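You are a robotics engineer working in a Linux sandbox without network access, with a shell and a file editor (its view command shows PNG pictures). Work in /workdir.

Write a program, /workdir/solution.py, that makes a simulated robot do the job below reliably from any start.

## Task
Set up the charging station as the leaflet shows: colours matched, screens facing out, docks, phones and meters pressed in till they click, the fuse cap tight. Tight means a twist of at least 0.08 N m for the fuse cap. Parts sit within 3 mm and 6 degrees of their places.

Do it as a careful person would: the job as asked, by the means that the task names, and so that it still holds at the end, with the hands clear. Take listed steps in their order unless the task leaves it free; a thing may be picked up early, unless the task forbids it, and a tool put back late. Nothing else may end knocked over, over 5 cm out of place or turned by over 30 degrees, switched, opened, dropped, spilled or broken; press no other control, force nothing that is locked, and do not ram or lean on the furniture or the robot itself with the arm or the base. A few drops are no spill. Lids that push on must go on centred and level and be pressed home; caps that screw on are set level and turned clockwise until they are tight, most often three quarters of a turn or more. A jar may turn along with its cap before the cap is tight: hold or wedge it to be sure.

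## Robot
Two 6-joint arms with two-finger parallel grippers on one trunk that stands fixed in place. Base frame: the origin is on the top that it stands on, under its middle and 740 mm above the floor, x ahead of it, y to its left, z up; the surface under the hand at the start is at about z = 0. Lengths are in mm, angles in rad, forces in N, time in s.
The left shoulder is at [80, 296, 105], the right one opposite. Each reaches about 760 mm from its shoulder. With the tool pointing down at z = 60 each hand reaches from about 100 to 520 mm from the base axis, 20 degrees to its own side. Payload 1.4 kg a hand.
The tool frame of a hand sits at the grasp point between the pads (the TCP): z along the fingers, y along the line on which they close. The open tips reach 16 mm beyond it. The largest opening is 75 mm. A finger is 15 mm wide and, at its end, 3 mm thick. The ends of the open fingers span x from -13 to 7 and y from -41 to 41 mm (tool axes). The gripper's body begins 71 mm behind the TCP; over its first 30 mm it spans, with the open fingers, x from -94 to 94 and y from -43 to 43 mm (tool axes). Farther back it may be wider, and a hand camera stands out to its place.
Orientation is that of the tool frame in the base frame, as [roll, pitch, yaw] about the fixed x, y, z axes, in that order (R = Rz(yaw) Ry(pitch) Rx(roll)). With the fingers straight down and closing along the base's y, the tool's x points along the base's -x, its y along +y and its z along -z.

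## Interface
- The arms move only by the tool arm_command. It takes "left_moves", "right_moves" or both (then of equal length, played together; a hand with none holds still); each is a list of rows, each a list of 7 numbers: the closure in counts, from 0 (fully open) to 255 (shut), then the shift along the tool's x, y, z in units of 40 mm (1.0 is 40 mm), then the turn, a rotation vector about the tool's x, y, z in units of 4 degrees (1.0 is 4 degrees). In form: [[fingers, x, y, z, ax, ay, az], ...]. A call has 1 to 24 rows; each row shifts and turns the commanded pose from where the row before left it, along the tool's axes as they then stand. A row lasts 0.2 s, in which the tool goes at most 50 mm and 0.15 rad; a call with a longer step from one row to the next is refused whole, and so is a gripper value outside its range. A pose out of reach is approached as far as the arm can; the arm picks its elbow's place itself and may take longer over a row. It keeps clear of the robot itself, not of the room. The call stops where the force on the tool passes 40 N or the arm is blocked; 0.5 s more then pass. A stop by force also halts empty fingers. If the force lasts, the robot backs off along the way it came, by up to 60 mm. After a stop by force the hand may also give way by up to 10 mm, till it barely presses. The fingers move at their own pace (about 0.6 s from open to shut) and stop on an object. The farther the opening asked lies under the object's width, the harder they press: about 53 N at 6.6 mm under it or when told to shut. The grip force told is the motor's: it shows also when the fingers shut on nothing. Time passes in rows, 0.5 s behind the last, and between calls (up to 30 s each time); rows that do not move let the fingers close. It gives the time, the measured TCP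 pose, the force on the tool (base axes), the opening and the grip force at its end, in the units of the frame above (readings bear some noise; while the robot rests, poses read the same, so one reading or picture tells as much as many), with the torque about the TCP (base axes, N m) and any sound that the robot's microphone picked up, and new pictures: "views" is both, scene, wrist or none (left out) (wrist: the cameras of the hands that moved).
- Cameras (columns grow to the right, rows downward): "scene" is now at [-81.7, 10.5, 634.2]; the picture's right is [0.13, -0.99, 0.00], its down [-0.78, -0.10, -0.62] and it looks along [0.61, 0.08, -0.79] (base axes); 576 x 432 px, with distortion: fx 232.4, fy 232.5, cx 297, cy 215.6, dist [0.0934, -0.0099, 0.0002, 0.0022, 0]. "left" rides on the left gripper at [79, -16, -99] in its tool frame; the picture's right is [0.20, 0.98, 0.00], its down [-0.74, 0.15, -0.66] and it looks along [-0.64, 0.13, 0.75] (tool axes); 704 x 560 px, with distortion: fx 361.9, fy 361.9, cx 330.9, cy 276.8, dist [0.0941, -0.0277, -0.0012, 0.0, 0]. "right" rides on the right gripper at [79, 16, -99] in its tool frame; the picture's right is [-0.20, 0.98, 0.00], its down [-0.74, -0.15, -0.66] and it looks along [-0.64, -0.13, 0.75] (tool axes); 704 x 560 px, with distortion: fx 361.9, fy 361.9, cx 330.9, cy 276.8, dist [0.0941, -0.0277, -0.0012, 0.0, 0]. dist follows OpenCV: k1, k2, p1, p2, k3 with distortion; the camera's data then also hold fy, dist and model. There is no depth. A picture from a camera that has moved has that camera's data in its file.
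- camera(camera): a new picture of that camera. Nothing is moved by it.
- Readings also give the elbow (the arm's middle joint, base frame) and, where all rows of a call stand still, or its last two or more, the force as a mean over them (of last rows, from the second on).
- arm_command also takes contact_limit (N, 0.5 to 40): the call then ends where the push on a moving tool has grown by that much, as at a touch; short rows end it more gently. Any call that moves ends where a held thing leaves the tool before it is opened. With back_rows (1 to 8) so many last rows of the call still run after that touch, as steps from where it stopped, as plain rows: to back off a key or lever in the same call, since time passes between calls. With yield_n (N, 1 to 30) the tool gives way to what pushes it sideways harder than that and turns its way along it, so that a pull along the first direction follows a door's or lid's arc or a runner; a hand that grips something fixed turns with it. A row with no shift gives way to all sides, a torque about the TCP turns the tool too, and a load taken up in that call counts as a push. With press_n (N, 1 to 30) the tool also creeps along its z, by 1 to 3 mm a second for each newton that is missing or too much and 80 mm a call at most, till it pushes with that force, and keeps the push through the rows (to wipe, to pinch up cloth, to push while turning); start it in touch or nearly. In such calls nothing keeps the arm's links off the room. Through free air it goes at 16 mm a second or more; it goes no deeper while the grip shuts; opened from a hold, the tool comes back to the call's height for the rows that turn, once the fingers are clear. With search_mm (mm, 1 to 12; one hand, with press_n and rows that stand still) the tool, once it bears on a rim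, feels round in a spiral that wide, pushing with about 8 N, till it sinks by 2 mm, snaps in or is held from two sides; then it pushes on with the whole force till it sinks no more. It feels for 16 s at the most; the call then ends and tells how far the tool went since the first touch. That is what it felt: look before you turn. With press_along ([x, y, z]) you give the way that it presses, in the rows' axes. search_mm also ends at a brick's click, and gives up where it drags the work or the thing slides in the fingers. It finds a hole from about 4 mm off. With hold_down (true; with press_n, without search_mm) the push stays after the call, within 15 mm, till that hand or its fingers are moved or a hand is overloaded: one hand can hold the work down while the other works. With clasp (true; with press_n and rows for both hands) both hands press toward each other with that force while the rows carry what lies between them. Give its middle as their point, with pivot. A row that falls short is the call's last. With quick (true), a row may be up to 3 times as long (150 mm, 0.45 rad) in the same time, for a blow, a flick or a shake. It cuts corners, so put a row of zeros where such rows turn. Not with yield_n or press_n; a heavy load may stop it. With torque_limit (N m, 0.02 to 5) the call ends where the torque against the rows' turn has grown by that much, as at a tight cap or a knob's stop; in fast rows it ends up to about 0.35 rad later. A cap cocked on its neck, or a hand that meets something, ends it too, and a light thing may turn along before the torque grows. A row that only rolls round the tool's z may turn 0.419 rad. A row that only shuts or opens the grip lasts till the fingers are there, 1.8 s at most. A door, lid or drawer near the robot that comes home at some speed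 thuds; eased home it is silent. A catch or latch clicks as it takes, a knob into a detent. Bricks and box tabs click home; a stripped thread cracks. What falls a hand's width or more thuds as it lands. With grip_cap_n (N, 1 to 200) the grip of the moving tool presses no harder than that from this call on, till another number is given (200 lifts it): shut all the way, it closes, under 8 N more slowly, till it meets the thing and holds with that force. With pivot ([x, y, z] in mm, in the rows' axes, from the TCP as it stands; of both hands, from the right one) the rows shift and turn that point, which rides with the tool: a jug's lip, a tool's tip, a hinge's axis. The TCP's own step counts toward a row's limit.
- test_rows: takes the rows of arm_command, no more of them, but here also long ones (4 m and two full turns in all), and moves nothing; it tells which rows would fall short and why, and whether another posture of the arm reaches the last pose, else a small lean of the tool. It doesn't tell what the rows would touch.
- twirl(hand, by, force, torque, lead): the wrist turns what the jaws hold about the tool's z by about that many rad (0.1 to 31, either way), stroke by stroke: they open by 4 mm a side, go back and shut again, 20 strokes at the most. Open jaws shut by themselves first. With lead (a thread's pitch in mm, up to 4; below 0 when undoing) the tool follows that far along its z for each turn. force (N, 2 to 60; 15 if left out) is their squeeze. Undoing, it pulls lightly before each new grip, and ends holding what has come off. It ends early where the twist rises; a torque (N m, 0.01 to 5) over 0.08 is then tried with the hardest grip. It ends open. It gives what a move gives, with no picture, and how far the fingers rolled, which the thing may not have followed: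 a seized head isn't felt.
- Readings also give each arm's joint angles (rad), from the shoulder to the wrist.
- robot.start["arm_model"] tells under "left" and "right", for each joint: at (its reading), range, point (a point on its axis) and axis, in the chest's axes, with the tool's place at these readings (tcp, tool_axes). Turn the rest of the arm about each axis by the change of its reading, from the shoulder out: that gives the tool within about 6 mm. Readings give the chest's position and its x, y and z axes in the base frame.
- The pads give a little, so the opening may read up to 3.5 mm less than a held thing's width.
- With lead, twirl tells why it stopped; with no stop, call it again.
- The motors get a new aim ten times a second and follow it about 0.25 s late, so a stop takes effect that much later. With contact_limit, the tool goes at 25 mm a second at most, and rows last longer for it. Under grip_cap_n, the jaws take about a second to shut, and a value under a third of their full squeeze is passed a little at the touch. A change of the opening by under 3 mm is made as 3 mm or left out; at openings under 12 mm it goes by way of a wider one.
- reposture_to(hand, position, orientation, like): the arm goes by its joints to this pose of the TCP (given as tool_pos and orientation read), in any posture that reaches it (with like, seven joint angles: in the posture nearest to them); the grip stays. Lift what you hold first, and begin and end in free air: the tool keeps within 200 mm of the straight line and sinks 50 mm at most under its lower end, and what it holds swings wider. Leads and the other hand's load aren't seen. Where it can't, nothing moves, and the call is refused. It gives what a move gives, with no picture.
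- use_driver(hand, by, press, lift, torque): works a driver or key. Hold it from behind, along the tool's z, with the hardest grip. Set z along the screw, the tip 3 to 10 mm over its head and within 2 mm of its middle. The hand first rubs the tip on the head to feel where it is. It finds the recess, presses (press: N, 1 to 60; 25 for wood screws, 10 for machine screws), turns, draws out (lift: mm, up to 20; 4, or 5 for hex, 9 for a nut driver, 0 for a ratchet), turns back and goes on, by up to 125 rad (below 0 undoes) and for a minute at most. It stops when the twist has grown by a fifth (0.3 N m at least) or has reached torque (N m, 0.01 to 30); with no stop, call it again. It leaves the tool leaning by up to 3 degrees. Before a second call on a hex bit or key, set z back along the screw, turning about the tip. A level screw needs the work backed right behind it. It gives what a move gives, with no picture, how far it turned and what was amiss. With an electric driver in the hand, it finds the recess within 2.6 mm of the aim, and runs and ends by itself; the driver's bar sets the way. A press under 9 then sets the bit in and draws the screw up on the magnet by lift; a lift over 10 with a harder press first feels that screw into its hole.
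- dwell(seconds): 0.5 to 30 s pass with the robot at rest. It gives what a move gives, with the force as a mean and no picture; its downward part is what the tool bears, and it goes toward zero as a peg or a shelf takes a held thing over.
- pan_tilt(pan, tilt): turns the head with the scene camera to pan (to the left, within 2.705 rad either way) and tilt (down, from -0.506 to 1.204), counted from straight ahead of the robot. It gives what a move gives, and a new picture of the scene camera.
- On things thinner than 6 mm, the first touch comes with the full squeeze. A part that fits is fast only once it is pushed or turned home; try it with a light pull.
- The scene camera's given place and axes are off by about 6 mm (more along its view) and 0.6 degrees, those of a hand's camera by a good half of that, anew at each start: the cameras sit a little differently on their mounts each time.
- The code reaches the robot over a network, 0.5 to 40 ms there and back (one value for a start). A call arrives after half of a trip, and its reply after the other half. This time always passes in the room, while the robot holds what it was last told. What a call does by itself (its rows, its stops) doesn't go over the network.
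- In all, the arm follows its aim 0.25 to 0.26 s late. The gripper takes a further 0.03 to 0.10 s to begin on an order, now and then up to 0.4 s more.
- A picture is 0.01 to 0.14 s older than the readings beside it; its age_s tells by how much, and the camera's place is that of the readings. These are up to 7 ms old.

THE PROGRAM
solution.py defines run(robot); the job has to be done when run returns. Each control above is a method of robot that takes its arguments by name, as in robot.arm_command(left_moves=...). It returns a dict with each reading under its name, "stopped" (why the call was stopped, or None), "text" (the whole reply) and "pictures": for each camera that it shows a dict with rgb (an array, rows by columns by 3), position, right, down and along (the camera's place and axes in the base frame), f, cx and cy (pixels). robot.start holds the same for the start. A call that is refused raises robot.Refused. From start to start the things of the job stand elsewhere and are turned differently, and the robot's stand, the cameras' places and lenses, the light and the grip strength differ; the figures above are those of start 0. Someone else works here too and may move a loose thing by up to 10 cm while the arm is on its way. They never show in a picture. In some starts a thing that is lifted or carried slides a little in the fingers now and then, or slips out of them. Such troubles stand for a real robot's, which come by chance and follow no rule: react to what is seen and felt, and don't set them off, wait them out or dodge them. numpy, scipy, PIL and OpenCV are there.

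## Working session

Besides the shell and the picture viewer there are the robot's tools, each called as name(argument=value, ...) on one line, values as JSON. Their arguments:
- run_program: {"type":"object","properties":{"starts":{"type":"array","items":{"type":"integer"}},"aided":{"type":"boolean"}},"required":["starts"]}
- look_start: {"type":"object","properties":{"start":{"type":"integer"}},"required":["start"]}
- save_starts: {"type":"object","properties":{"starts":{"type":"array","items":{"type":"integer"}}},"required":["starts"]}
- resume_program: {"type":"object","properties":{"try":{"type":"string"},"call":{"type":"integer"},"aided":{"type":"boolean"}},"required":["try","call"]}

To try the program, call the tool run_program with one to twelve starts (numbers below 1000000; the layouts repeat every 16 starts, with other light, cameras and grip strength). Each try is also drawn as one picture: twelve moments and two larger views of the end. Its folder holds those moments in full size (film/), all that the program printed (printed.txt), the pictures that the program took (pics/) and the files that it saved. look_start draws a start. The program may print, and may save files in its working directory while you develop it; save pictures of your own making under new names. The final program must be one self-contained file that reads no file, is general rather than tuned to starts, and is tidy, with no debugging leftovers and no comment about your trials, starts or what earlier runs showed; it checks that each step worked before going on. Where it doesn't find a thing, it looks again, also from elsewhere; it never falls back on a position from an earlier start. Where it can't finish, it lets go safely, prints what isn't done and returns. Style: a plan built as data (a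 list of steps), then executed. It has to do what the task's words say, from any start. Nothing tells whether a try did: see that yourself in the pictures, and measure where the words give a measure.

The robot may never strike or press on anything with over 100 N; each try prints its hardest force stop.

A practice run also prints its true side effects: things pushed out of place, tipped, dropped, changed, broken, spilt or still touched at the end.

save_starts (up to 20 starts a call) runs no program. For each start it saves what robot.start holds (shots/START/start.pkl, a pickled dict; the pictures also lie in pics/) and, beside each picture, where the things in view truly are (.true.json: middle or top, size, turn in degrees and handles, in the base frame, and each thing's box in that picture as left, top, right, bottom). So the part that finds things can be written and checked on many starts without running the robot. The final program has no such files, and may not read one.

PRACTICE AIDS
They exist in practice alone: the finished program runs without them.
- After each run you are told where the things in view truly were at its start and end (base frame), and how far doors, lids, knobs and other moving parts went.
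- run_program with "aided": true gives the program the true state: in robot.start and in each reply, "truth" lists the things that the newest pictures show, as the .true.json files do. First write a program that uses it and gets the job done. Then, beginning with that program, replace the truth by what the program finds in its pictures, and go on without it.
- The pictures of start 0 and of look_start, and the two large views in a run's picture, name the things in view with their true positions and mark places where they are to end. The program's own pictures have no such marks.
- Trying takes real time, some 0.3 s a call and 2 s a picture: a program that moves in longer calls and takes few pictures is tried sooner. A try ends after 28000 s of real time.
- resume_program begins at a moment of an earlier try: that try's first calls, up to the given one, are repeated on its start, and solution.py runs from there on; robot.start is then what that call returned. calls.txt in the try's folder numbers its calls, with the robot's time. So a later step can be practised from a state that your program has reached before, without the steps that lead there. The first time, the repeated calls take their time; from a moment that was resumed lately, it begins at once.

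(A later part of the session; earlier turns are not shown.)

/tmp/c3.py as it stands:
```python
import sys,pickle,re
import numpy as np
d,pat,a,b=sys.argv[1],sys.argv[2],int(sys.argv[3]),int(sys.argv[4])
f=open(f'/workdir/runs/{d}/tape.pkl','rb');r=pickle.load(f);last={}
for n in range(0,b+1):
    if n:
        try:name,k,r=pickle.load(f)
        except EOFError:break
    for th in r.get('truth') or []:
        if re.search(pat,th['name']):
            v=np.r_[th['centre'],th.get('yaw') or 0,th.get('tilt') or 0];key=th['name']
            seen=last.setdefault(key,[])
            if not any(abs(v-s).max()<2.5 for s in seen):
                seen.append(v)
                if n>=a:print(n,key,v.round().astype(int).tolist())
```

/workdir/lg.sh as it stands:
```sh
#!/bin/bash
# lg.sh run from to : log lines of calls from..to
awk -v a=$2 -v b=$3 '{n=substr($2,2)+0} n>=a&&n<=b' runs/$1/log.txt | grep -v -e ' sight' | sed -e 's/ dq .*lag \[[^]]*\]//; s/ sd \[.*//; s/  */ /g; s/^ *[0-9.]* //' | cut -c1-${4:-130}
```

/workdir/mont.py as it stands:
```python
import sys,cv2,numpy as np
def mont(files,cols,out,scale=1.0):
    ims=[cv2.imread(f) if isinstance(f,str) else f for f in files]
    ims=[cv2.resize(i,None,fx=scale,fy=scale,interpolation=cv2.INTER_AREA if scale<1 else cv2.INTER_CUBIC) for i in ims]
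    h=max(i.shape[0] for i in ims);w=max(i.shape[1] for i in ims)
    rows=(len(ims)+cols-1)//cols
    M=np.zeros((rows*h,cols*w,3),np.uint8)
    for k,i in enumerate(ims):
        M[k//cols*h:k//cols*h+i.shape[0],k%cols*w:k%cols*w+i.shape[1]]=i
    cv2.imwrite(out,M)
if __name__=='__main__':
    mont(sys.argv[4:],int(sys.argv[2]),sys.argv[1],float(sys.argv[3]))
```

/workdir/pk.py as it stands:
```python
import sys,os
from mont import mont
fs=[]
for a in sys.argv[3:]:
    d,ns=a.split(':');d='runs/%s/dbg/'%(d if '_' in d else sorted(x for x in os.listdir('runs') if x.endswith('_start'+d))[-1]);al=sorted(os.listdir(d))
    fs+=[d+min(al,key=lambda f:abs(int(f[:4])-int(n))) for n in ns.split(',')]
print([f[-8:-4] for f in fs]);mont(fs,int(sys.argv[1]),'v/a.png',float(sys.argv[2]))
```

run_program(starts=[48,49,53,54,55,56,57,58,59,60,61,63], aided=true)

```text
start 48: the program ran to its end; ended at 932 s after 532 calls; force stops 0; side effects: none; picture: runs/029_start48/film.png
truly, at the start (base frame, mm): back rest middle [362.0, -293.0, 51.0], turned -93.0 degrees; back rest middle [406.0, -296.0, 51.0], turned -93.0 degrees; back rest middle [450.0, -298.0, 51.0], turned -93.0 degrees; back rest middle [493.0, -300.0, 51.0], turned -93.0 degrees; red dock middle [384.0, -199.0, 15.0], turned -26.0 degrees; red phone middle [417.0, 358.0, 70.0], turned -116.0 degrees; plug-in meter middle [265.0, 40.0, 41.0], turned -94.0 degrees; yellow dock middle [280.0, 263.0, 15.0], turned 63.0 degrees; yellow phone middle [511.0, 312.0, 70.0], turned -116.0 degrees; plug-in meter middle [261.0, -8.0, 41.0], turned -94.0 degrees; green dock middle [298.0, 149.0, 15.0], turned -87.0 degrees; green phone middle [371.0, 381.0, 70.0], turned -116.0 degrees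; plug-in meter middle [258.0, -56.0, 41.0], turned -94.0 degrees; blue dock middle [200.0, 181.0, 14.0], turned 139.0 degrees; blue phone middle [464.0, 335.0, 70.0], turned -116.0 degrees; plug-in meter middle [254.0, -104.0, 41.0], turned -94.0 degrees
truly, at the end (base frame, mm): back rest middle [460.0, 160.0, 59.0], turned -90.0 degrees; back rest middle [460.0, 82.0, 59.0], turned -90.0 degrees; back rest middle [460.0, 4.0, 59.0], turned -90.0 degrees; back rest middle [459.0, -74.0, 59.0], turned -90.0 degrees; red dock middle [440.0, 160.0, 41.0], turned -90.0 degrees; red phone middle [450.0, 160.0, 110.0], turned -90.0 degrees; plug-in meter middle [384.0, -74.0, 57.0], turned -90.0 degrees; yellow dock middle [440.0, 82.0, 41.0], turned -90.0 degrees; yellow phone middle [450.0, 82.0, 110.0], turned -90.0 degrees; plug-in meter middle [384.0, 4.0, 57.0], turned -90.0 degrees; green dock middle [440.0, 4.0, 41.0], turned -90.0 degrees; green phone middle [450.0, 4.0, 110.0], turned -90.0 degrees; plug-in meter middle [384.0, 160.0, 57.0], turned -89.0 degrees; blue dock middle [440.0, -74.0, 41.0], turned -90.0 degrees; blue phone middle [450.0, -74.0, 110.0], turned -91.0 degrees; plug-in meter middle [384.0, 82.0, 57.0], turned -90.0 degrees
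done
clock 932 calls 532 cpu 79

start 49: the program ran to its end; ended at 1023 s after 594 calls; force stops 0; side effects: none; picture: runs/029_start49/film.png
truly, at the start (base frame, mm): back rest middle [374.0, -277.0, 51.0], turned -103.0 degrees; back rest middle [417.0, -286.0, 51.0], turned -103.0 degrees; back rest middle [460.0, -296.0, 51.0], turned -103.0 degrees; back rest middle [503.0, -306.0, 51.0], turned -103.0 degrees; red dock middle [316.0, 146.0, 15.0], turned -64.0 degrees; red phone middle [418.0, 257.0, 70.0], turned -93.0 degrees; plug-in meter middle [290.0, -149.0, 41.0], turned -86.0 degrees; yellow dock middle [382.0, 362.0, 15.0], turned -93.0 degrees; yellow phone middle [522.0, 252.0, 70.0], turned -93.0 degrees; plug-in meter middle [293.0, -197.0, 41.0], turned -86.0 degrees; green dock middle [128.0, 36.0, 13.0], turned -55.0 degrees; green phone middle [366.0, 260.0, 70.0], turned -93.0 degrees; plug-in meter middle [296.0, -245.0, 41.0], turned -86.0 degrees; blue dock middle [210.0, 80.0, 15.0], turned -118.0 degrees; blue phone middle [470.0, 255.0, 70.0], turned -93.0 degrees; plug-in meter middle [299.0, -293.0, 41.0], turned -86.0 degrees
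truly, at the end (base frame, mm): back rest middle [461.0, 110.0, 59.0], turned -90.0 degrees; back rest middle [461.0, 32.0, 59.0], turned -90.0 degrees; back rest middle [461.0, -46.0, 59.0], turned -90.0 degrees; back rest middle [461.0, -124.0, 59.0], turned -90.0 degrees; red dock middle [440.0, 110.0, 41.0], turned -90.0 degrees; red phone middle [450.0, 110.0, 110.0], turned -90.0 degrees; plug-in meter middle [384.0, 110.0, 57.0], turned -90.0 degrees; yellow dock middle [440.0, 32.0, 41.0], turned -90.0 degrees; yellow phone middle [450.0, 32.0, 110.0], turned -90.0 degrees; plug-in meter middle [384.0, 32.0, 57.0], turned -90.0 degrees; green dock middle [440.0, -46.0, 41.0], turned -89.0 degrees; green phone middle [450.0, -46.0, 110.0], turned -90.0 degrees; plug-in meter middle [384.0, -46.0, 57.0], turned -90.0 degrees; blue dock middle [440.0, -124.0, 41.0], turned -89.0 degrees; blue phone middle [450.0, -124.0, 110.0], turned -88.0 degrees; plug-in meter middle [384.0, -124.0, 57.0], turned -90.0 degrees
done
clock 1023 calls 594 cpu 112

start 53: the program ran to its end; ended at 981 s after 564 calls; force stops 0; side effects: none; picture: runs/029_start53/film.png
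truly, at the start (base frame, mm): back rest middle [419.0, -289.0, 51.0], turned -88.0 degrees; back rest middle [463.0, -288.0, 51.0], turned -88.0 degrees; back rest middle [507.0, -286.0, 51.0], turned -88.0 degrees; back rest middle [551.0, -285.0, 51.0], turned -88.0 degrees; red dock middle [157.0, 0.0, 13.0], turned 86.0 degrees; red phone middle [431.0, 301.0, 70.0], turned -92.0 degrees; plug-in meter middle [319.0, -106.0, 41.0], turned -112.0 degrees; yellow dock middle [121.0, 197.0, 13.0], turned 54.0 degrees; yellow phone middle [535.0, 299.0, 70.0], turned -92.0 degrees; plug-in meter middle [301.0, -150.0, 41.0], turned -112.0 degrees; green dock middle [312.0, 180.0, 15.0], turned -134.0 degrees; green phone middle [379.0, 303.0, 70.0], turned -92.0 degrees; plug-in meter middle [282.0, -195.0, 41.0], turned -112.0 degrees; blue dock middle [243.0, 160.0, 15.0], turned -82.0 degrees; blue phone middle [483.0, 300.0, 70.0], turned -92.0 degrees; plug-in meter middle [264.0, -239.0, 41.0], turned -112.0 degrees
truly, at the end (base frame, mm): back rest middle [460.0, 160.0, 59.0], turned -90.0 degrees; back rest middle [459.0, 82.0, 59.0], turned -90.0 degrees; back rest middle [460.0, 4.0, 59.0], turned -90.0 degrees; back rest middle [461.0, -74.0, 59.0], turned -90.0 degrees; red dock middle [440.0, 160.0, 41.0], turned -90.0 degrees; red phone middle [450.0, 160.0, 110.0], turned -89.0 degrees; plug-in meter middle [384.0, 160.0, 57.0], turned -90.0 degrees; yellow dock middle [440.0, 82.0, 41.0], turned -90.0 degrees; yellow phone middle [450.0, 82.0, 110.0], turned -90.0 degrees; plug-in meter middle [384.0, 82.0, 57.0], turned -90.0 degrees; green dock middle [440.0, 4.0, 41.0], turned -90.0 degrees; green phone middle [450.0, 4.0, 110.0], turned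 -90.0 degrees; plug-in meter middle [384.0, 4.0, 57.0], turned -89.0 degrees; blue dock middle [440.0, -74.0, 41.0], turned -90.0 degrees; blue phone middle [450.0, -74.0, 110.0], turned -89.0 degrees; plug-in meter middle [384.0, -74.0, 57.0], turned -89.0 degrees
done
clock 981 calls 564 cpu 80

start 54: the program ran to its end; ended at 1075 s after 630 calls; force stops 0; side effects: none; picture: runs/029_start54/film.png
truly, at the start (base frame, mm): back rest middle [361.0, -229.0, 51.0], turned -76.0 degrees; back rest middle [403.0, -218.0, 51.0], turned -76.0 degrees; back rest middle [446.0, -208.0, 51.0], turned -76.0 degrees; back rest middle [489.0, -198.0, 51.0], turned -76.0 degrees; red dock middle [158.0, 90.0, 13.0], turned -114.0 degrees; red phone middle [338.0, 334.0, 70.0], turned -71.0 degrees; plug-in meter middle [261.0, 0.0, 41.0], turned -95.0 degrees; yellow dock middle [302.0, 131.0, 15.0], turned 38.0 degrees; yellow phone middle [436.0, 368.0, 70.0], turned -69.0 degrees; plug-in meter middle [257.0, -48.0, 41.0], turned -95.0 degrees; green dock middle [236.0, 166.0, 15.0], turned 109.0 degrees; green phone middle [289.0, 315.0, 70.0], turned -71.0 degrees; plug-in meter middle [252.0, -96.0, 41.0], turned -95.0 degrees; blue dock middle [204.0, 244.0, 15.0], turned 126.0 degrees; blue phone middle [387.0, 351.0, 70.0], turned -71.0 degrees; plug-in meter middle [248.0, -144.0, 41.0], turned -95.0 degrees
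truly, at the end (base frame, mm): back rest middle [461.0, 210.0, 59.0], turned -90.0 degrees; back rest middle [460.0, 132.0, 59.0], turned -90.0 degrees; back rest middle [460.0, 54.0, 59.0], turned -90.0 degrees; back rest middle [460.0, -24.0, 59.0], turned -90.0 degrees; red dock middle [440.0, 210.0, 41.0], turned -90.0 degrees; red phone middle [450.0, 210.0, 110.0], turned -89.0 degrees; plug-in meter middle [384.0, 210.0, 57.0], turned -90.0 degrees; yellow dock middle [440.0, 132.0, 41.0], turned -90.0 degrees; yellow phone middle [450.0, 132.0, 110.0], turned -90.0 degrees; plug-in meter middle [384.0, 132.0, 57.0], turned -90.0 degrees; green dock middle [440.0, 54.0, 41.0], turned -89.0 degrees; green phone middle [450.0, 54.0, 110.0], turned -89.0 degrees; plug-in meter middle [384.0, 54.0, 57.0], turned -90.0 degrees; blue dock middle [440.0, -24.0, 41.0], turned -90.0 degrees; blue phone middle [450.0, -24.0, 110.0], turned -90.0 degrees; plug-in meter middle [384.0, -24.0, 57.0], turned -89.0 degrees
done
clock 1075 calls 630 cpu 78

start 55: the program ran to its end; ended at 1052 s after 609 calls; force stops 0; side effects: none; picture: runs/029_start55/film.png
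truly, at the start (base frame, mm): back rest middle [374.0, -179.0, 51.0], turned -60.0 degrees; back rest middle [413.0, -158.0, 51.0], turned -60.0 degrees; back rest middle [451.0, -136.0, 51.0], turned -60.0 degrees; back rest middle [489.0, -114.0, 51.0], turned -60.0 degrees; red dock middle [345.0, 387.0, 15.0], turned -166.0 degrees; red phone middle [415.0, 499.0, 70.0], turned -86.0 degrees; plug-in meter middle [223.0, 112.0, 41.0], turned -77.0 degrees; yellow dock middle [269.0, 304.0, 15.0], turned -172.0 degrees; yellow phone middle [518.0, 507.0, 70.0], turned -86.0 degrees; plug-in meter middle [234.0, 66.0, 41.0], turned -77.0 degrees; green dock middle [300.0, 191.0, 15.0], turned 137.0 degrees; green phone middle [363.0, 495.0, 70.0], turned -86.0 degrees; plug-in meter middle [245.0, 19.0, 41.0], turned -77.0 degrees; blue dock middle [327.0, 74.0, 15.0], turned 93.0 degrees; blue phone middle [466.0, 503.0, 70.0], turned -86.0 degrees; plug-in meter middle [257.0, -28.0, 41.0], turned -77.0 degrees
truly, at the end (base frame, mm): back rest middle [461.0, 310.0, 59.0], turned -90.0 degrees; back rest middle [460.0, 232.0, 59.0], turned -90.0 degrees; back rest middle [460.0, 154.0, 59.0], turned -90.0 degrees; back rest middle [460.0, 76.0, 59.0], turned -90.0 degrees; red dock middle [440.0, 310.0, 41.0], turned -90.0 degrees; red phone middle [450.0, 310.0, 110.0], turned -90.0 degrees; plug-in meter middle [384.0, 310.0, 57.0], turned -90.0 degrees; yellow dock middle [440.0, 232.0, 41.0], turned -90.0 degrees; yellow phone middle [450.0, 232.0, 110.0], turned -90.0 degrees; plug-in meter middle [384.0, 232.0, 57.0], turned -90.0 degrees; green dock middle [440.0, 154.0, 41.0], turned -90.0 degrees; green phone middle [450.0, 154.0, 110.0],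 turned -90.0 degrees; plug-in meter middle [384.0, 154.0, 57.0], turned -91.0 degrees; blue dock middle [440.0, 76.0, 41.0], turned -90.0 degrees; blue phone middle [450.0, 76.0, 110.0], turned -90.0 degrees; plug-in meter middle [384.0, 76.0, 57.0], turned -90.0 degrees
done
clock 1052 calls 609 cpu 82

start 56: the program ran to its end; ended at 1024 s after 590 calls; force stops 0; side effects: none; picture: runs/029_start56/film.png
truly, at the start (base frame, mm): back rest middle [354.0, -257.0, 51.0], turned -94.0 degrees; back rest middle [398.0, -260.0, 51.0], turned -94.0 degrees; back rest middle [441.0, -263.0, 51.0], turned -94.0 degrees; back rest middle [485.0, -266.0, 51.0], turned -94.0 degrees; red dock middle [486.0, -163.0, 15.0], turned -179.0 degrees; red phone middle [392.0, 394.0, 70.0], turned -63.0 degrees; plug-in meter middle [216.0, -46.0, 41.0], turned -69.0 degrees; yellow dock middle [245.0, 152.0, 15.0], turned 177.0 degrees; yellow phone middle [484.0, 442.0, 70.0], turned -63.0 degrees; plug-in meter middle [233.0, -91.0, 41.0], turned -69.0 degrees; green dock middle [266.0, 298.0, 15.0], turned 103.0 degrees; green phone middle [345.0, 371.0, 70.0], turned -63.0 degrees; plug-in meter middle [250.0, -135.0, 41.0], turned -69.0 degrees; blue dock middle [230.0, 367.0, 15.0], turned 177.0 degrees; blue phone middle [438.0, 418.0, 70.0], turned -63.0 degrees; plug-in meter middle [268.0, -180.0, 41.0], turned -69.0 degrees
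truly, at the end (base frame, mm): back rest middle [409.0, 210.0, 59.0], turned -90.0 degrees; back rest middle [410.0, 132.0, 59.0], turned -90.0 degrees; back rest middle [410.0, 54.0, 59.0], turned -91.0 degrees; back rest middle [411.0, -24.0, 59.0], turned -90.0 degrees; red dock middle [390.0, 210.0, 41.0], turned -89.0 degrees; red phone middle [400.0, 210.0, 110.0], turned -90.0 degrees; plug-in meter middle [334.0, 210.0, 57.0], turned -90.0 degrees; yellow dock middle [390.0, 132.0, 41.0], turned -89.0 degrees; yellow phone middle [400.0, 132.0, 110.0], turned -90.0 degrees; plug-in meter middle [334.0, 132.0, 57.0], turned -90.0 degrees; green dock middle [390.0, 54.0, 41.0], turned -90.0 degrees; green phone middle [400.0, 54.0, 110.0], turned -90.0 degrees; plug-in meter middle [334.0, 54.0, 57.0], turned -90.0 degrees; blue dock middle [390.0, -24.0, 41.0], turned -89.0 degrees; blue phone middle [400.0, -24.0, 110.0], turned -90.0 degrees; plug-in meter middle [334.0, -24.0, 57.0], turned -90.0 degrees
done
clock 1024 calls 590 cpu 91

start 57: the program ran to its end; ended at 929 s after 529 calls; force stops 0; side effects: none; picture: runs/029_start57/film.png
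truly, at the start (base frame, mm): back rest middle [421.0, -314.0, 50.0], turned -88.0 degrees; back rest middle [468.0, -312.0, 51.0], turned -88.0 degrees; back rest middle [512.0, -310.0, 51.0], turned -88.0 degrees; back rest middle [556.0, -309.0, 51.0], turned -88.0 degrees; fuse middle [287.0, -314.0, 24.0], turned -74.0 degrees; red dock middle [368.0, 201.0, 15.0], turned -136.0 degrees; red phone middle [377.0, 307.0, 70.0], turned -75.0 degrees; plug-in meter middle [236.0, -129.0, 41.0], turned -74.0 degrees; yellow dock middle [264.0, 167.0, 15.0], turned 27.0 degrees; yellow phone middle [477.0, 334.0, 70.0], turned -75.0 degrees; plug-in meter middle [248.0, -175.0, 41.0], turned -74.0 degrees; green dock middle [89.0, 77.0, 13.0], turned 109.0 degrees; green phone middle [326.0, 294.0, 70.0], turned -75.0 degrees; plug-in meter middle [261.0, -221.0, 41.0], turned -74.0 degrees; blue dock middle [308.0, 42.0, 15.0], turned 159.0 degrees; blue phone middle [427.0, 320.0, 70.0], turned -75.0 degrees
truly, at the end (base frame, mm): back rest middle [460.0, 32.0, 59.0], turned -90.0 degrees; back rest middle [461.0, 110.0, 59.0], turned -90.0 degrees; back rest middle [460.0, -46.0, 59.0], turned -91.0 degrees; back rest middle [460.0, -124.0, 59.0], turned -90.0 degrees; red dock middle [440.0, 110.0, 41.0], turned -90.0 degrees; red phone middle [450.0, 110.0, 110.0], turned -90.0 degrees; plug-in meter middle [384.0, 110.0, 57.0], turned -89.0 degrees; yellow dock middle [440.0, 32.0, 41.0], turned -90.0 degrees; yellow phone middle [450.0, 32.0, 110.0], turned -90.0 degrees; plug-in meter middle [384.0, 32.0, 57.0], turned -89.0 degrees; green dock middle [440.0, -46.0, 41.0], turned -90.0 degrees; green phone middle [450.0, -46.0, 110.0], turned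 -90.0 degrees; plug-in meter middle [384.0, -124.0, 57.0], turned -89.0 degrees; blue dock middle [440.0, -124.0, 41.0], turned -91.0 degrees; blue phone middle [450.0, -124.0, 110.0], turned -90.0 degrees; plug-in meter middle [384.0, -46.0, 57.0], turned -90.0 degrees
done
clock 929 calls 529 cpu 76

start 58: the program ran to its end; ended at 947 s after 547 calls; force stops 0; side effects: none; picture: runs/029_start58/film.png
truly, at the start (base frame, mm): back rest middle [459.0, -368.0, 51.0], turned -58.0 degrees; back rest middle [496.0, -345.0, 51.0], turned -58.0 degrees; back rest middle [534.0, -321.0, 51.0], turned -58.0 degrees; back rest middle [571.0, -298.0, 51.0], turned -58.0 degrees; fuse middle [341.0, -269.0, 24.0], turned -63.0 degrees; red dock middle [264.0, 41.0, 15.0], turned -91.0 degrees; red phone middle [332.0, 294.0, 70.0], turned -98.0 degrees; plug-in meter middle [255.0, -98.0, 41.0], turned -63.0 degrees; yellow dock middle [324.0, 40.0, 15.0], turned -9.0 degrees; yellow phone middle [436.0, 279.0, 70.0], turned -98.0 degrees; plug-in meter middle [276.0, -141.0, 41.0], turned -63.0 degrees; green dock middle [216.0, -357.0, 15.0], turned -101.0 degrees; green phone middle [281.0, 301.0, 70.0], turned -98.0 degrees; plug-in meter middle [298.0, -184.0, 41.0], turned -63.0 degrees; blue dock middle [281.0, 175.0, 15.0], turned -120.0 degrees; blue phone middle [384.0, 287.0, 70.0], turned -98.0 degrees
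truly, at the end (base frame, mm): back rest middle [461.0, 110.0, 59.0], turned -90.0 degrees; back rest middle [460.0, 32.0, 59.0], turned -90.0 degrees; back rest middle [460.0, -46.0, 59.0], turned -91.0 degrees; back rest middle [460.0, -124.0, 59.0], turned -90.0 degrees; red dock middle [440.0, 110.0, 41.0], turned -90.0 degrees; red phone middle [450.0, 110.0, 110.0], turned -89.0 degrees; plug-in meter middle [384.0, -124.0, 57.0], turned -90.0 degrees; yellow dock middle [440.0, 32.0, 41.0], turned -91.0 degrees; yellow phone middle [450.0, 32.0, 110.0], turned -90.0 degrees; plug-in meter middle [384.0, -46.0, 57.0], turned -90.0 degrees; green dock middle [440.0, -46.0, 41.0], turned -90.0 degrees; green phone middle [450.0, -46.0, 110.0], turned -89.0 degrees; plug-in meter middle [384.0, 32.0, 57.0], turned -89.0 degrees; blue dock middle [440.0, -124.0, 41.0], turned -90.0 degrees; blue phone middle [450.0, -124.0, 110.0], turned -90.0 degrees; plug-in meter middle [384.0, 110.0, 57.0], turned -89.0 degrees
done
clock 947 calls 547 cpu 89

start 59: the program ran to its end; ended at 1238 s after 657 calls; force stops 0; side effects: none; picture: runs/029_start59/film.png
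truly, at the start (base frame, mm): back rest middle [410.0, -258.0, 51.0], turned -80.0 degrees; back rest middle [453.0, -250.0, 51.0], turned -80.0 degrees; back rest middle [497.0, -242.0, 51.0], turned -80.0 degrees; back rest middle [540.0, -235.0, 51.0], turned -80.0 degrees; fuse middle [294.0, -252.0, 24.0], turned -83.0 degrees; red dock middle [379.0, -150.0, 15.0], turned 93.0 degrees; red phone middle [428.0, 400.0, 70.0], turned -86.0 degrees; plug-in meter middle [272.0, -61.0, 41.0], turned -83.0 degrees; yellow dock middle [138.0, 1.0, 13.0], turned -64.0 degrees; yellow phone middle [532.0, 406.0, 70.0], turned -86.0 degrees; plug-in meter middle [277.0, -109.0, 41.0], turned -83.0 degrees; green dock middle [321.0, 225.0, 15.0], turned 175.0 degrees; green phone middle [376.0, 396.0, 70.0], turned -86.0 degrees; plug-in meter middle [283.0, -156.0, 41.0], turned -83.0 degrees; blue dock middle [272.0, 103.0, 15.0], turned 131.0 degrees; blue phone middle [480.0, 403.0, 70.0], turned -86.0 degrees
truly, at the end (base frame, mm): back rest middle [459.0, 210.0, 59.0], turned -90.0 degrees; back rest middle [460.0, 132.0, 59.0], turned -90.0 degrees; back rest middle [460.0, 54.0, 59.0], turned -90.0 degrees; back rest middle [460.0, -24.0, 59.0], turned -90.0 degrees; red dock middle [428.0, 202.0, 49.0], turned -99.0 degrees; red phone middle [428.0, 400.0, 70.0], turned -86.0 degrees; plug-in meter middle [384.0, 210.0, 57.0], turned -90.0 degrees; yellow dock middle [440.0, 132.0, 41.0], turned -89.0 degrees; yellow phone middle [450.0, 132.0, 110.0], turned -90.0 degrees; plug-in meter middle [384.0, 132.0, 57.0], turned -90.0 degrees; green dock middle [440.0, 54.0, 41.0], turned -90.0 degrees; green phone middle [450.0, 54.0, 110.0], turned -89.0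 degrees; plug-in meter middle [384.0, -24.0, 57.0], turned -90.0 degrees; blue dock middle [440.0, -24.0, 41.0], turned -90.0 degrees; blue phone middle [450.0, -24.0, 110.0], turned -90.0 degrees; plug-in meter middle [384.0, 54.0, 57.0], turned -90.0 degrees
the red dock: the red dock slipped out of the hand
LOST red dock [453. 198.  51.] #271
the red dock: the red dock was not found
the red dock: no red dock got into its seat
the red phone: the red dock is not in its place
not done: the red dock, the red phone
clock 1238 calls 657 cpu 155

start 60: the program ran to its end; ended at 1078 s after 622 calls; force stops 0; side effects: none; picture: runs/029_start60/film.png
truly, at the start (base frame, mm): back rest middle [409.0, -231.0, 51.0], turned -102.0 degrees; back rest middle [452.0, -239.0, 51.0], turned -102.0 degrees; back rest middle [495.0, -248.0, 51.0], turned -102.0 degrees; back rest middle [538.0, -257.0, 51.0], turned -102.0 degrees; red dock middle [509.0, -72.0, 15.0], turned -76.0 degrees; red phone middle [367.0, 367.0, 70.0], turned -83.0 degrees; plug-in meter middle [255.0, 23.0, 41.0], turned -84.0 degrees; yellow dock middle [243.0, 264.0, 15.0], turned 126.0 degrees; yellow phone middle [470.0, 380.0, 70.0], turned -83.0 degrees; plug-in meter middle [261.0, -25.0, 41.0], turned -84.0 degrees; green dock middle [113.0, -2.0, 13.0], turned 135.0 degrees; green phone middle [315.0, 360.0, 70.0], turned -83.0 degrees; plug-in meter middle [266.0, -72.0, 41.0], turned -84.0 degrees; blue dock middle [199.0, 177.0, 14.0], turned 50.0 degrees; blue phone middle [418.0, 373.0, 70.0], turned -83.0 degrees; plug-in meter middle [271.0, -120.0, 41.0], turned -84.0 degrees
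truly, at the end (base frame, mm): back rest middle [461.0, 210.0, 59.0], turned -90.0 degrees; back rest middle [460.0, 132.0, 59.0], turned -90.0 degrees; back rest middle [460.0, 54.0, 59.0], turned -90.0 degrees; back rest middle [460.0, -24.0, 59.0], turned -90.0 degrees; red dock middle [440.0, 210.0, 41.0], turned -90.0 degrees; red phone middle [450.0, 210.0, 110.0], turned -89.0 degrees; plug-in meter middle [384.0, 210.0, 57.0], turned -90.0 degrees; yellow dock middle [440.0, 132.0, 41.0], turned -90.0 degrees; yellow phone middle [450.0, 132.0, 110.0], turned -90.0 degrees; plug-in meter middle [384.0, 132.0, 57.0], turned -90.0 degrees; green dock middle [440.0, 54.0, 41.0], turned -90.0 degrees; green phone middle [450.0, 54.0, 110.0], turned -90.0 degrees; plug-in meter middle [384.0, 54.0, 57.0], turned -90.0 degrees; blue dock middle [440.0, -24.0, 41.0], turned -90.0 degrees; blue phone middle [450.0, -24.0, 110.0], turned -90.0 degrees; plug-in meter middle [384.0, -24.0, 57.0], turned -89.0 degrees
done
clock 1078 calls 622 cpu 92

start 61: the program ran to its end; ended at 1019 s after 589 calls; force stops 1, the hardest at 44 N; side effects: none; picture: runs/029_start61/film.png
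truly, at the start (base frame, mm): back rest middle [364.0, -305.0, 51.0], turned -127.0 degrees; back rest middle [399.0, -331.0, 51.0], turned -127.0 degrees; back rest middle [434.0, -358.0, 51.0], turned -127.0 degrees; back rest middle [469.0, -384.0, 51.0], turned -127.0 degrees; red dock middle [299.0, 123.0, 15.0], turned 163.0 degrees; red phone middle [464.0, 253.0, 70.0], turned -84.0 degrees; plug-in meter middle [281.0, -100.0, 41.0], turned -97.0 degrees; yellow dock middle [366.0, 370.0, 15.0], turned 7.0 degrees; yellow phone middle [567.0, 265.0, 70.0], turned -84.0 degrees; plug-in meter middle [275.0, -148.0, 41.0], turned -97.0 degrees; green dock middle [171.0, -85.0, 13.0], turned 26.0 degrees; green phone middle [407.0, 247.0, 70.0], turned -84.0 degrees; plug-in meter middle [270.0, -196.0, 41.0], turned -97.0 degrees; blue dock middle [264.0, -41.0, 15.0], turned 29.0 degrees; blue phone middle [515.0, 259.0, 70.0], turned -84.0 degrees; plug-in meter middle [264.0, -243.0, 41.0], turned -97.0 degrees
truly, at the end (base frame, mm): back rest middle [460.0, -46.0, 59.0], turned -90.0 degrees; back rest middle [460.0, 110.0, 59.0], turned -89.0 degrees; back rest middle [460.0, 32.0, 59.0], turned -90.0 degrees; back rest middle [461.0, -124.0, 59.0], turned -90.0 degrees; red dock middle [440.0, 110.0, 41.0], turned -90.0 degrees; red phone middle [450.0, 110.0, 110.0], turned -89.0 degrees; plug-in meter middle [384.0, 110.0, 57.0], turned -90.0 degrees; yellow dock middle [440.0, 32.0, 41.0], turned -90.0 degrees; yellow phone middle [450.0, 32.0, 110.0], turned -89.0 degrees; plug-in meter middle [384.0, -46.0, 57.0], turned -90.0 degrees; green dock middle [440.0, -46.0, 41.0], turned -89.0 degrees; green phone middle [450.0, -46.0, 110.0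], turned -90.0 degrees; plug-in meter middle [384.0, 32.0, 57.0], turned -90.0 degrees; blue dock middle [440.0, -124.0, 41.0], turned -89.0 degrees; blue phone middle [450.0, -124.0, 110.0], turned -90.0 degrees; plug-in meter middle [384.0, -124.0, 57.0], turned -90.0 degrees
the red dock: the red dock was not where it had been
done
clock 1019 calls 589 cpu 83

start 63: the program ran to its end; ended at 1677 s after 1177 calls; force stops 0; side effects: none; picture: runs/029_start63/film.png
truly, at the start (base frame, mm): back rest middle [325.0, -81.0, 51.0], turned -88.0 degrees; back rest middle [369.0, -79.0, 51.0], turned -88.0 degrees; back rest middle [413.0, -78.0, 51.0], turned -88.0 degrees; back rest middle [457.0, -77.0, 51.0], turned -88.0 degrees; fuse middle [217.0, -126.0, 24.0], turned -87.0 degrees; red dock middle [231.0, 134.0, 15.0], turned -59.0 degrees; red phone middle [322.0, 431.0, 70.0], turned -89.0 degrees; plug-in meter middle [207.0, 66.0, 41.0], turned -87.0 degrees; yellow dock middle [250.0, 279.0, 15.0], turned 12.0 degrees; yellow phone middle [426.0, 433.0, 70.0], turned -89.0 degrees; plug-in meter middle [209.0, 18.0, 41.0], turned -87.0 degrees; green dock middle [184.0, 297.0, 15.0], turned -28.0 degrees; green phone middle [270.0, 430.0, 70.0], turned -89.0 degrees; plug-in meter middle [212.0, -30.0, 41.0], turned -87.0 degrees; blue dock middle [318.0, 578.0, 14.0], turned 94.0 degrees; blue phone middle [374.0, 432.0, 70.0], turned -89.0 degrees
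truly, at the end (base frame, mm): back rest middle [410.0, 310.0, 59.0], turned -90.0 degrees; back rest middle [410.0, 232.0, 59.0], turned -90.0 degrees; back rest middle [410.0, 154.0, 59.0], turned -90.0 degrees; back rest middle [409.0, 76.0, 59.0], turned -90.0 degrees; red dock middle [390.0, 310.0, 41.0], turned -89.0 degrees; red phone middle [400.0, 310.0, 110.0], turned -89.0 degrees; plug-in meter middle [334.0, 232.0, 57.0], turned -90.0 degrees; yellow dock middle [390.0, 232.0, 41.0], turned -90.0 degrees; yellow phone middle [400.0, 232.0, 110.0], turned -90.0 degrees; plug-in meter middle [334.0, 76.0, 57.0], turned -90.0 degrees; green dock middle [390.0, 154.0, 41.0], turned -90.0 degrees; green phone middle [400.0, 154.0, 110.0], turned -90.0 degrees; plug-in meter middle [334.0, 154.0, 57.0], turned -90.0 degrees; blue dock middle [390.0, 76.0, 41.0], turned -90.0 degrees; blue phone middle [400.0, 76.0, 110.0], turned -90.0 degrees; plug-in meter middle [334.0, 310.0, 57.0], turned -90.0 degrees
the blue dock: the blue dock slipped out of the hand
LOST blue dock [262. 208.  74.] #364
the red bay's meter: no meter got into its seat
done
clock 1677 calls 1177 cpu 124
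```

```bash
cd /workdir; ./lg.sh 029_start59 264 284 120 | grep -v -e 'fit station' -e 'fit back' | head -30; python /tmp/c3.py 029_start59 'red dock' 260 400 | tr '\n' ';'; python pk.py 3 0.55 59:268,274,276,278,280,284
```

```text
#264 move l 0.2 err [ 0.21 -0.67 -0.36] 
#265 fingers 0 39.0 53.8
#266 move l 0.15 err [ 0.55 -1.5 1.52] 
#266 held True 143 0.85 [ 0.06 0.29 0.66 0.34 -1.61 0.04]
#268 move l 0.7 err [-0.52 -2.3 0.25] 
#268 held True 142 0.84 [-0.12 0.08 -0.03 0.24 0.19 0.28]
#268 miss [-12.37 -3.75 48.66 -0.53 -0.56 0.17] depth 8.5 F [-2.5 0.1 -1.1]
#270 TEXT arm_command stopped in row 6 (left hand): the held thing left the tool; the commanded pose is now the measured
#270 TROUBLE the red dock: the red dock slipped out of the hand
#271 fingers 51.0 50.5 0.0
#271 LOST red dock [452.62 198.17 51.09]
#272 move l 0.3 err [2.83 1.08 2.01] 
#274 move l 1.0 err [ 0.29 -0.36 1.16] 
#276 move l 1.0 err [ 1.01 -0.91 -0.12] 
#278 move l 1.0 err [0.17 0.43 0.55] 
#280 move l 1.0 err [-0.06 0.24 0.89] 
#283 move l 1.0 err [-1.52 -0.11 -2.02] 
266 red dock [203, -14, 26, -130, 3];268 red dock [427, 206, 90, -90, 1];270 red dock [428, 202, 49, -99, 0];['0268', '0274', '0276', '0278', '0281', '0286']
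```

View /workdir/v/a.png

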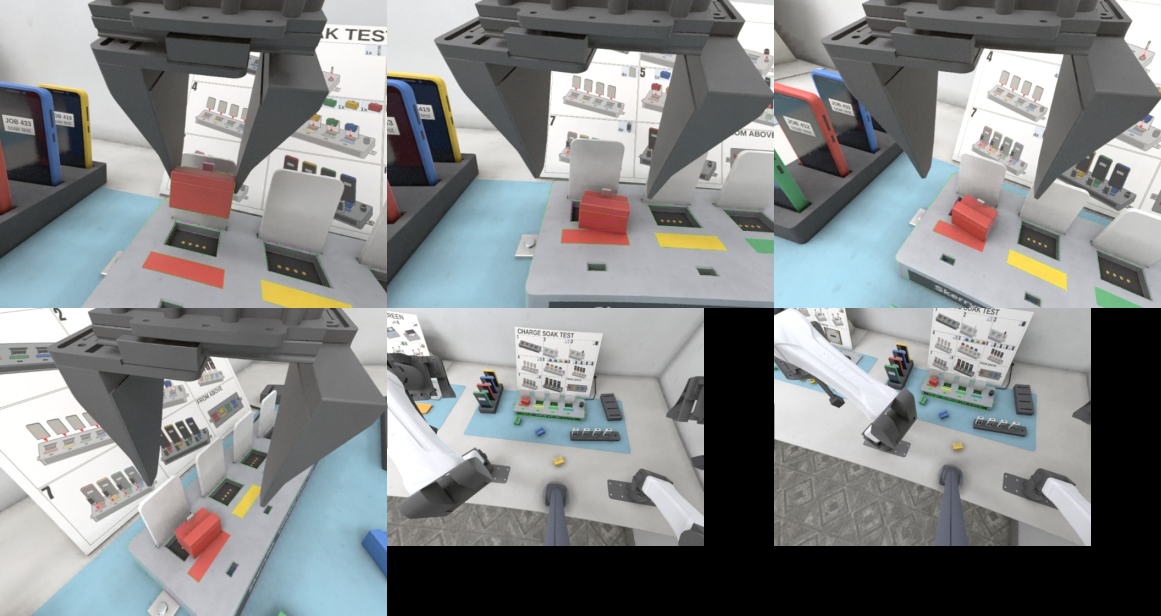

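```bash
cd /workdir && wc -l src/*.py && cat src/80_plan.py
```

```text
    12 src/00_head.py
   146 src/10_geometry.py
   266 src/20_fit.py
    68 src/30_models.py
   137 src/35_spot.py
    89 src/40_chain.py
   248 src/45_arm.py
   104 src/50_survey.py
   229 src/55_room.py
   154 src/60_route.py
   256 src/65_bench.py
   180 src/70_worker.py
   282 src/75_job.py
   140 src/80_plan.py
  2311 total

# ---------------------------------------------------------------- the job

Step = collections.namedtuple("Step", "what action arguments needed", defaults=[True])


class Job(Handler):
    """The steps of the job."""

    def around_cap(self, tilt, headings, sink=0.0):
        """Tool poses that pinch the cap on its neck."""
        centre = apply(self.seats["cap"].T, HANDLING["cap"][0][0]) - sink * Z
        return np.array([pose(centre, tool_axes(heading, tilt)) @ pose(-PINCH) for heading in headings])

    def sweep(self):
        """The arm, tilt and headings of the best clockwise stroke round the cap."""
        headings, strokes = np.arange(150, -151, -10), []
        for arm, tilt in itertools.product(self.arms, (8, 16, 24, 32)):
            q, margin = arm.solve(self.around_cap(tilt, headings))
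            fine = (margin > 0.08) & (self.room(arm).clearance(q, CAP_OPENING, without=[self.cap, self.fuse]) > 1)
            for first, count in itertools.product(range(len(headings)), range(3, 16)):
                part = slice(first, first + count)
                if first + count <= len(headings) and fine[part].all() and abs(np.diff(q[part], axis=0)).max() < 0.45:
                    cost = tilt / 15 + abs(headings[part].mean()) / 40 + 3 * np.exp(-margin[part].min() / 0.12) - 4 * np.log(count)
                    strokes.append((cost, arm, tilt, headings[part]))
        if not strokes:
            raise Trouble("no hand can turn the cap")
        return min(strokes, key=lambda stroke: stroke[0])[1:]

    def stroke(self, arm, tilt, headings, pace):
        """Turns the cap from the first of the headings on. Gives how many degrees it went, and whether it held."""
        arm.settle()
        arm.reach(self.around_cap(tilt, headings[:1])[0], 3)
        arm.set_fingers(0, grip_cap_n=CAP_SQUEEZE)
        start, gripped = arm.tool, abs(arm.opening + 1 - HANDLING["cap"][2]) < 3
        held = gripped and arm.follow(arm.solve(self.around_cap(tilt, headings, 3.5))[0], pace, torque_limit=CAP_TWIST)
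        turned = np.degrees(-yaw_of(arm.tool @ inv(start)))
        arm.set_fingers(CAP_OPENING, grip_cap_n=200)
        if not gripped:
            raise Trouble("the fingers missed the fuse cap")
        back = [heading for heading in headings if heading > headings[0] - turned][::-1] or headings[:1]
        arm.follow(arm.solve(self.around_cap(tilt, back, -4))[0], look=True)
        self.hand_view(arm)
        return turned, bool(held)

    def tighten(self):
        """Turns the cap clockwise, stroke by stroke, until it holds against two strokes running."""
        if not at_home(self.cap):
            raise Trouble("the fuse cap is not on the holder")
        arm, tilt, headings = self.sweep()
        start = self.around_cap(tilt, headings[:1], -4)[0]
        way = self.room(arm).way_out(start, CAP_OPENING, least=-1) or [shifted(start, 40 * Z)]
        self.travel(arm, arm.solve(way[-1])[0][0], CAP_OPENING, look=True)
        self.hand_view(arm)
        arm.follow(arm.line(start), 0.3, look=True)
        self.hand_view(arm)
        total, held = 0.0, False
        while total < 6 * 360:
            before, (turned, held) = held, self.stroke(arm, tilt, headings, 0.25 if held else 0.8)
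            total += max(turned, 20)
            if before and held and turned < 20:
                return
        raise Trouble("the fuse cap did not get tight")

    def fetch(self, bay):
        """Brings a dock forward if it lies behind the station, where the back rests would bar the way to it."""
        dock = self.docks[bay]
        if dock.T is not None and dock not in self.missing:
            x, y, _ = apply(inv(self.station.T), dock.T[:3, 3])
            if x > 60 and -230 < y < 200:
                self.advance([dock], self.seats["dock", bay], fewest=2)

    def recover(self):
        """Opens a hand that has lost its part. One that has no place for its part first lowers it till it touches."""
        for arm in self.arms:
            if arm.held:
                part, place, slipped, arm.held = arm.held, arm.tool @ arm.in_hand, arm.has_lost(), None
                if not slipped:
                    height = apply(place, part.corners)[:, 2].min()
                    arm.follow(arm.line(shifted(arm.tool, -height * Z)), 0.1, contact_limit=15)
                arm.set_fingers(min(arm.width + 12, WIDEST))
                self.lost(part, place)

    def lost(self, part, place):
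        """Notes where a part that has left the hand is likely to be: in a seat right below, or else on the bench."""
        below = [seat for seat in self.free_seats(part) if norm((seat.T - place)[:2, 3]) < 30]
        if below:
            self.seat(part, min(self.turns(part, below[0]), key=lambda seat: norm(gap(seat.T, place)[3:])))
            self.unsure.add(part)
        elif part.kind in LOOSE:
            self.suspect(part, np.r_[place[:2, 3], BENCH_TOP])

    def plan(self):
        """The stages in the leaflet's order, each a list of steps that may be taken in any order."""
        def far_first(kind):
            rack = self.racks[kind]
            return sorted(BAYS, key=lambda bay: 0 if rack.T is None else -norm(self.seats[kind, bay].T[:3, 3] - rack.T[:3, 3]))

        front_first = sorted(BAYS, key=lambda bay: self.phones[bay].seat.offset[0, 3])
        return [
            [Step(f"aiming the {arm.side} hand", self.calibrate, (arm,), needed=False) for arm in self.arms],
            [Step("the fuse", self.install, ([self.fuse], self.seats["fuse"]))],
            [Step("the fuse cap", self.install, ([self.cap], self.seats["cap"]))],
            [Step("tightening the fuse cap", self.tighten, ())],
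            [Step(f"fetching the {bay} dock", self.fetch, (bay,), needed=False) for bay in BAYS],
            [Step(f"the {bay} bay's back rest", self.install, (self.rests, self.seats["rest", bay])) for bay in far_first("rest")],
            [Step(f"the {bay} dock", self.install, ([self.docks[bay]], self.seats["dock", bay])) for bay in BAYS],
            [Step(f"the {bay} phone", self.install, ([self.phones[bay]], self.seats["phone", bay])) for bay in front_first],
            [Step(f"the {bay} bay's meter", self.install, (self.meters, self.seats["meter", bay])) for bay in far_first("meter")],
            [Step(f"clearing the {arm.side} hand", self.park, (arm,)) for arm in self.arms],
        ]

    def attempt(self, step):
        """Takes a step, and takes it again where something went wrong. Says whether it was done."""
        for _ in range(3):
            try:
                step.action(*step.arguments)
                return True
            except (Trouble, self.robot.Refused) as trouble:
                print(f"{step.what}: {trouble}")
                self.recover()
                if isinstance(trouble, Missing):
                    self.missing.add(trouble.part)
        return False

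    def work_through(self, steps):
        """Takes the steps of a stage; those that fail get more turns after the others. Gives those that stay undone."""
        for _ in range(2):
            self.missing.clear()
            steps = [step for step in steps if not self.attempt(step) and step.needed]
        return steps


def run(robot):
    job = Job(robot)
    if not job.attempt(Step("surveying the bench", job.survey_bench, ())):
        print("not done: everything")
        return
    undone = [step.what for stage in job.plan() for step in job.work_through(stage)]
    print("not done: " + ", ".join(undone) if undone else "done")
```

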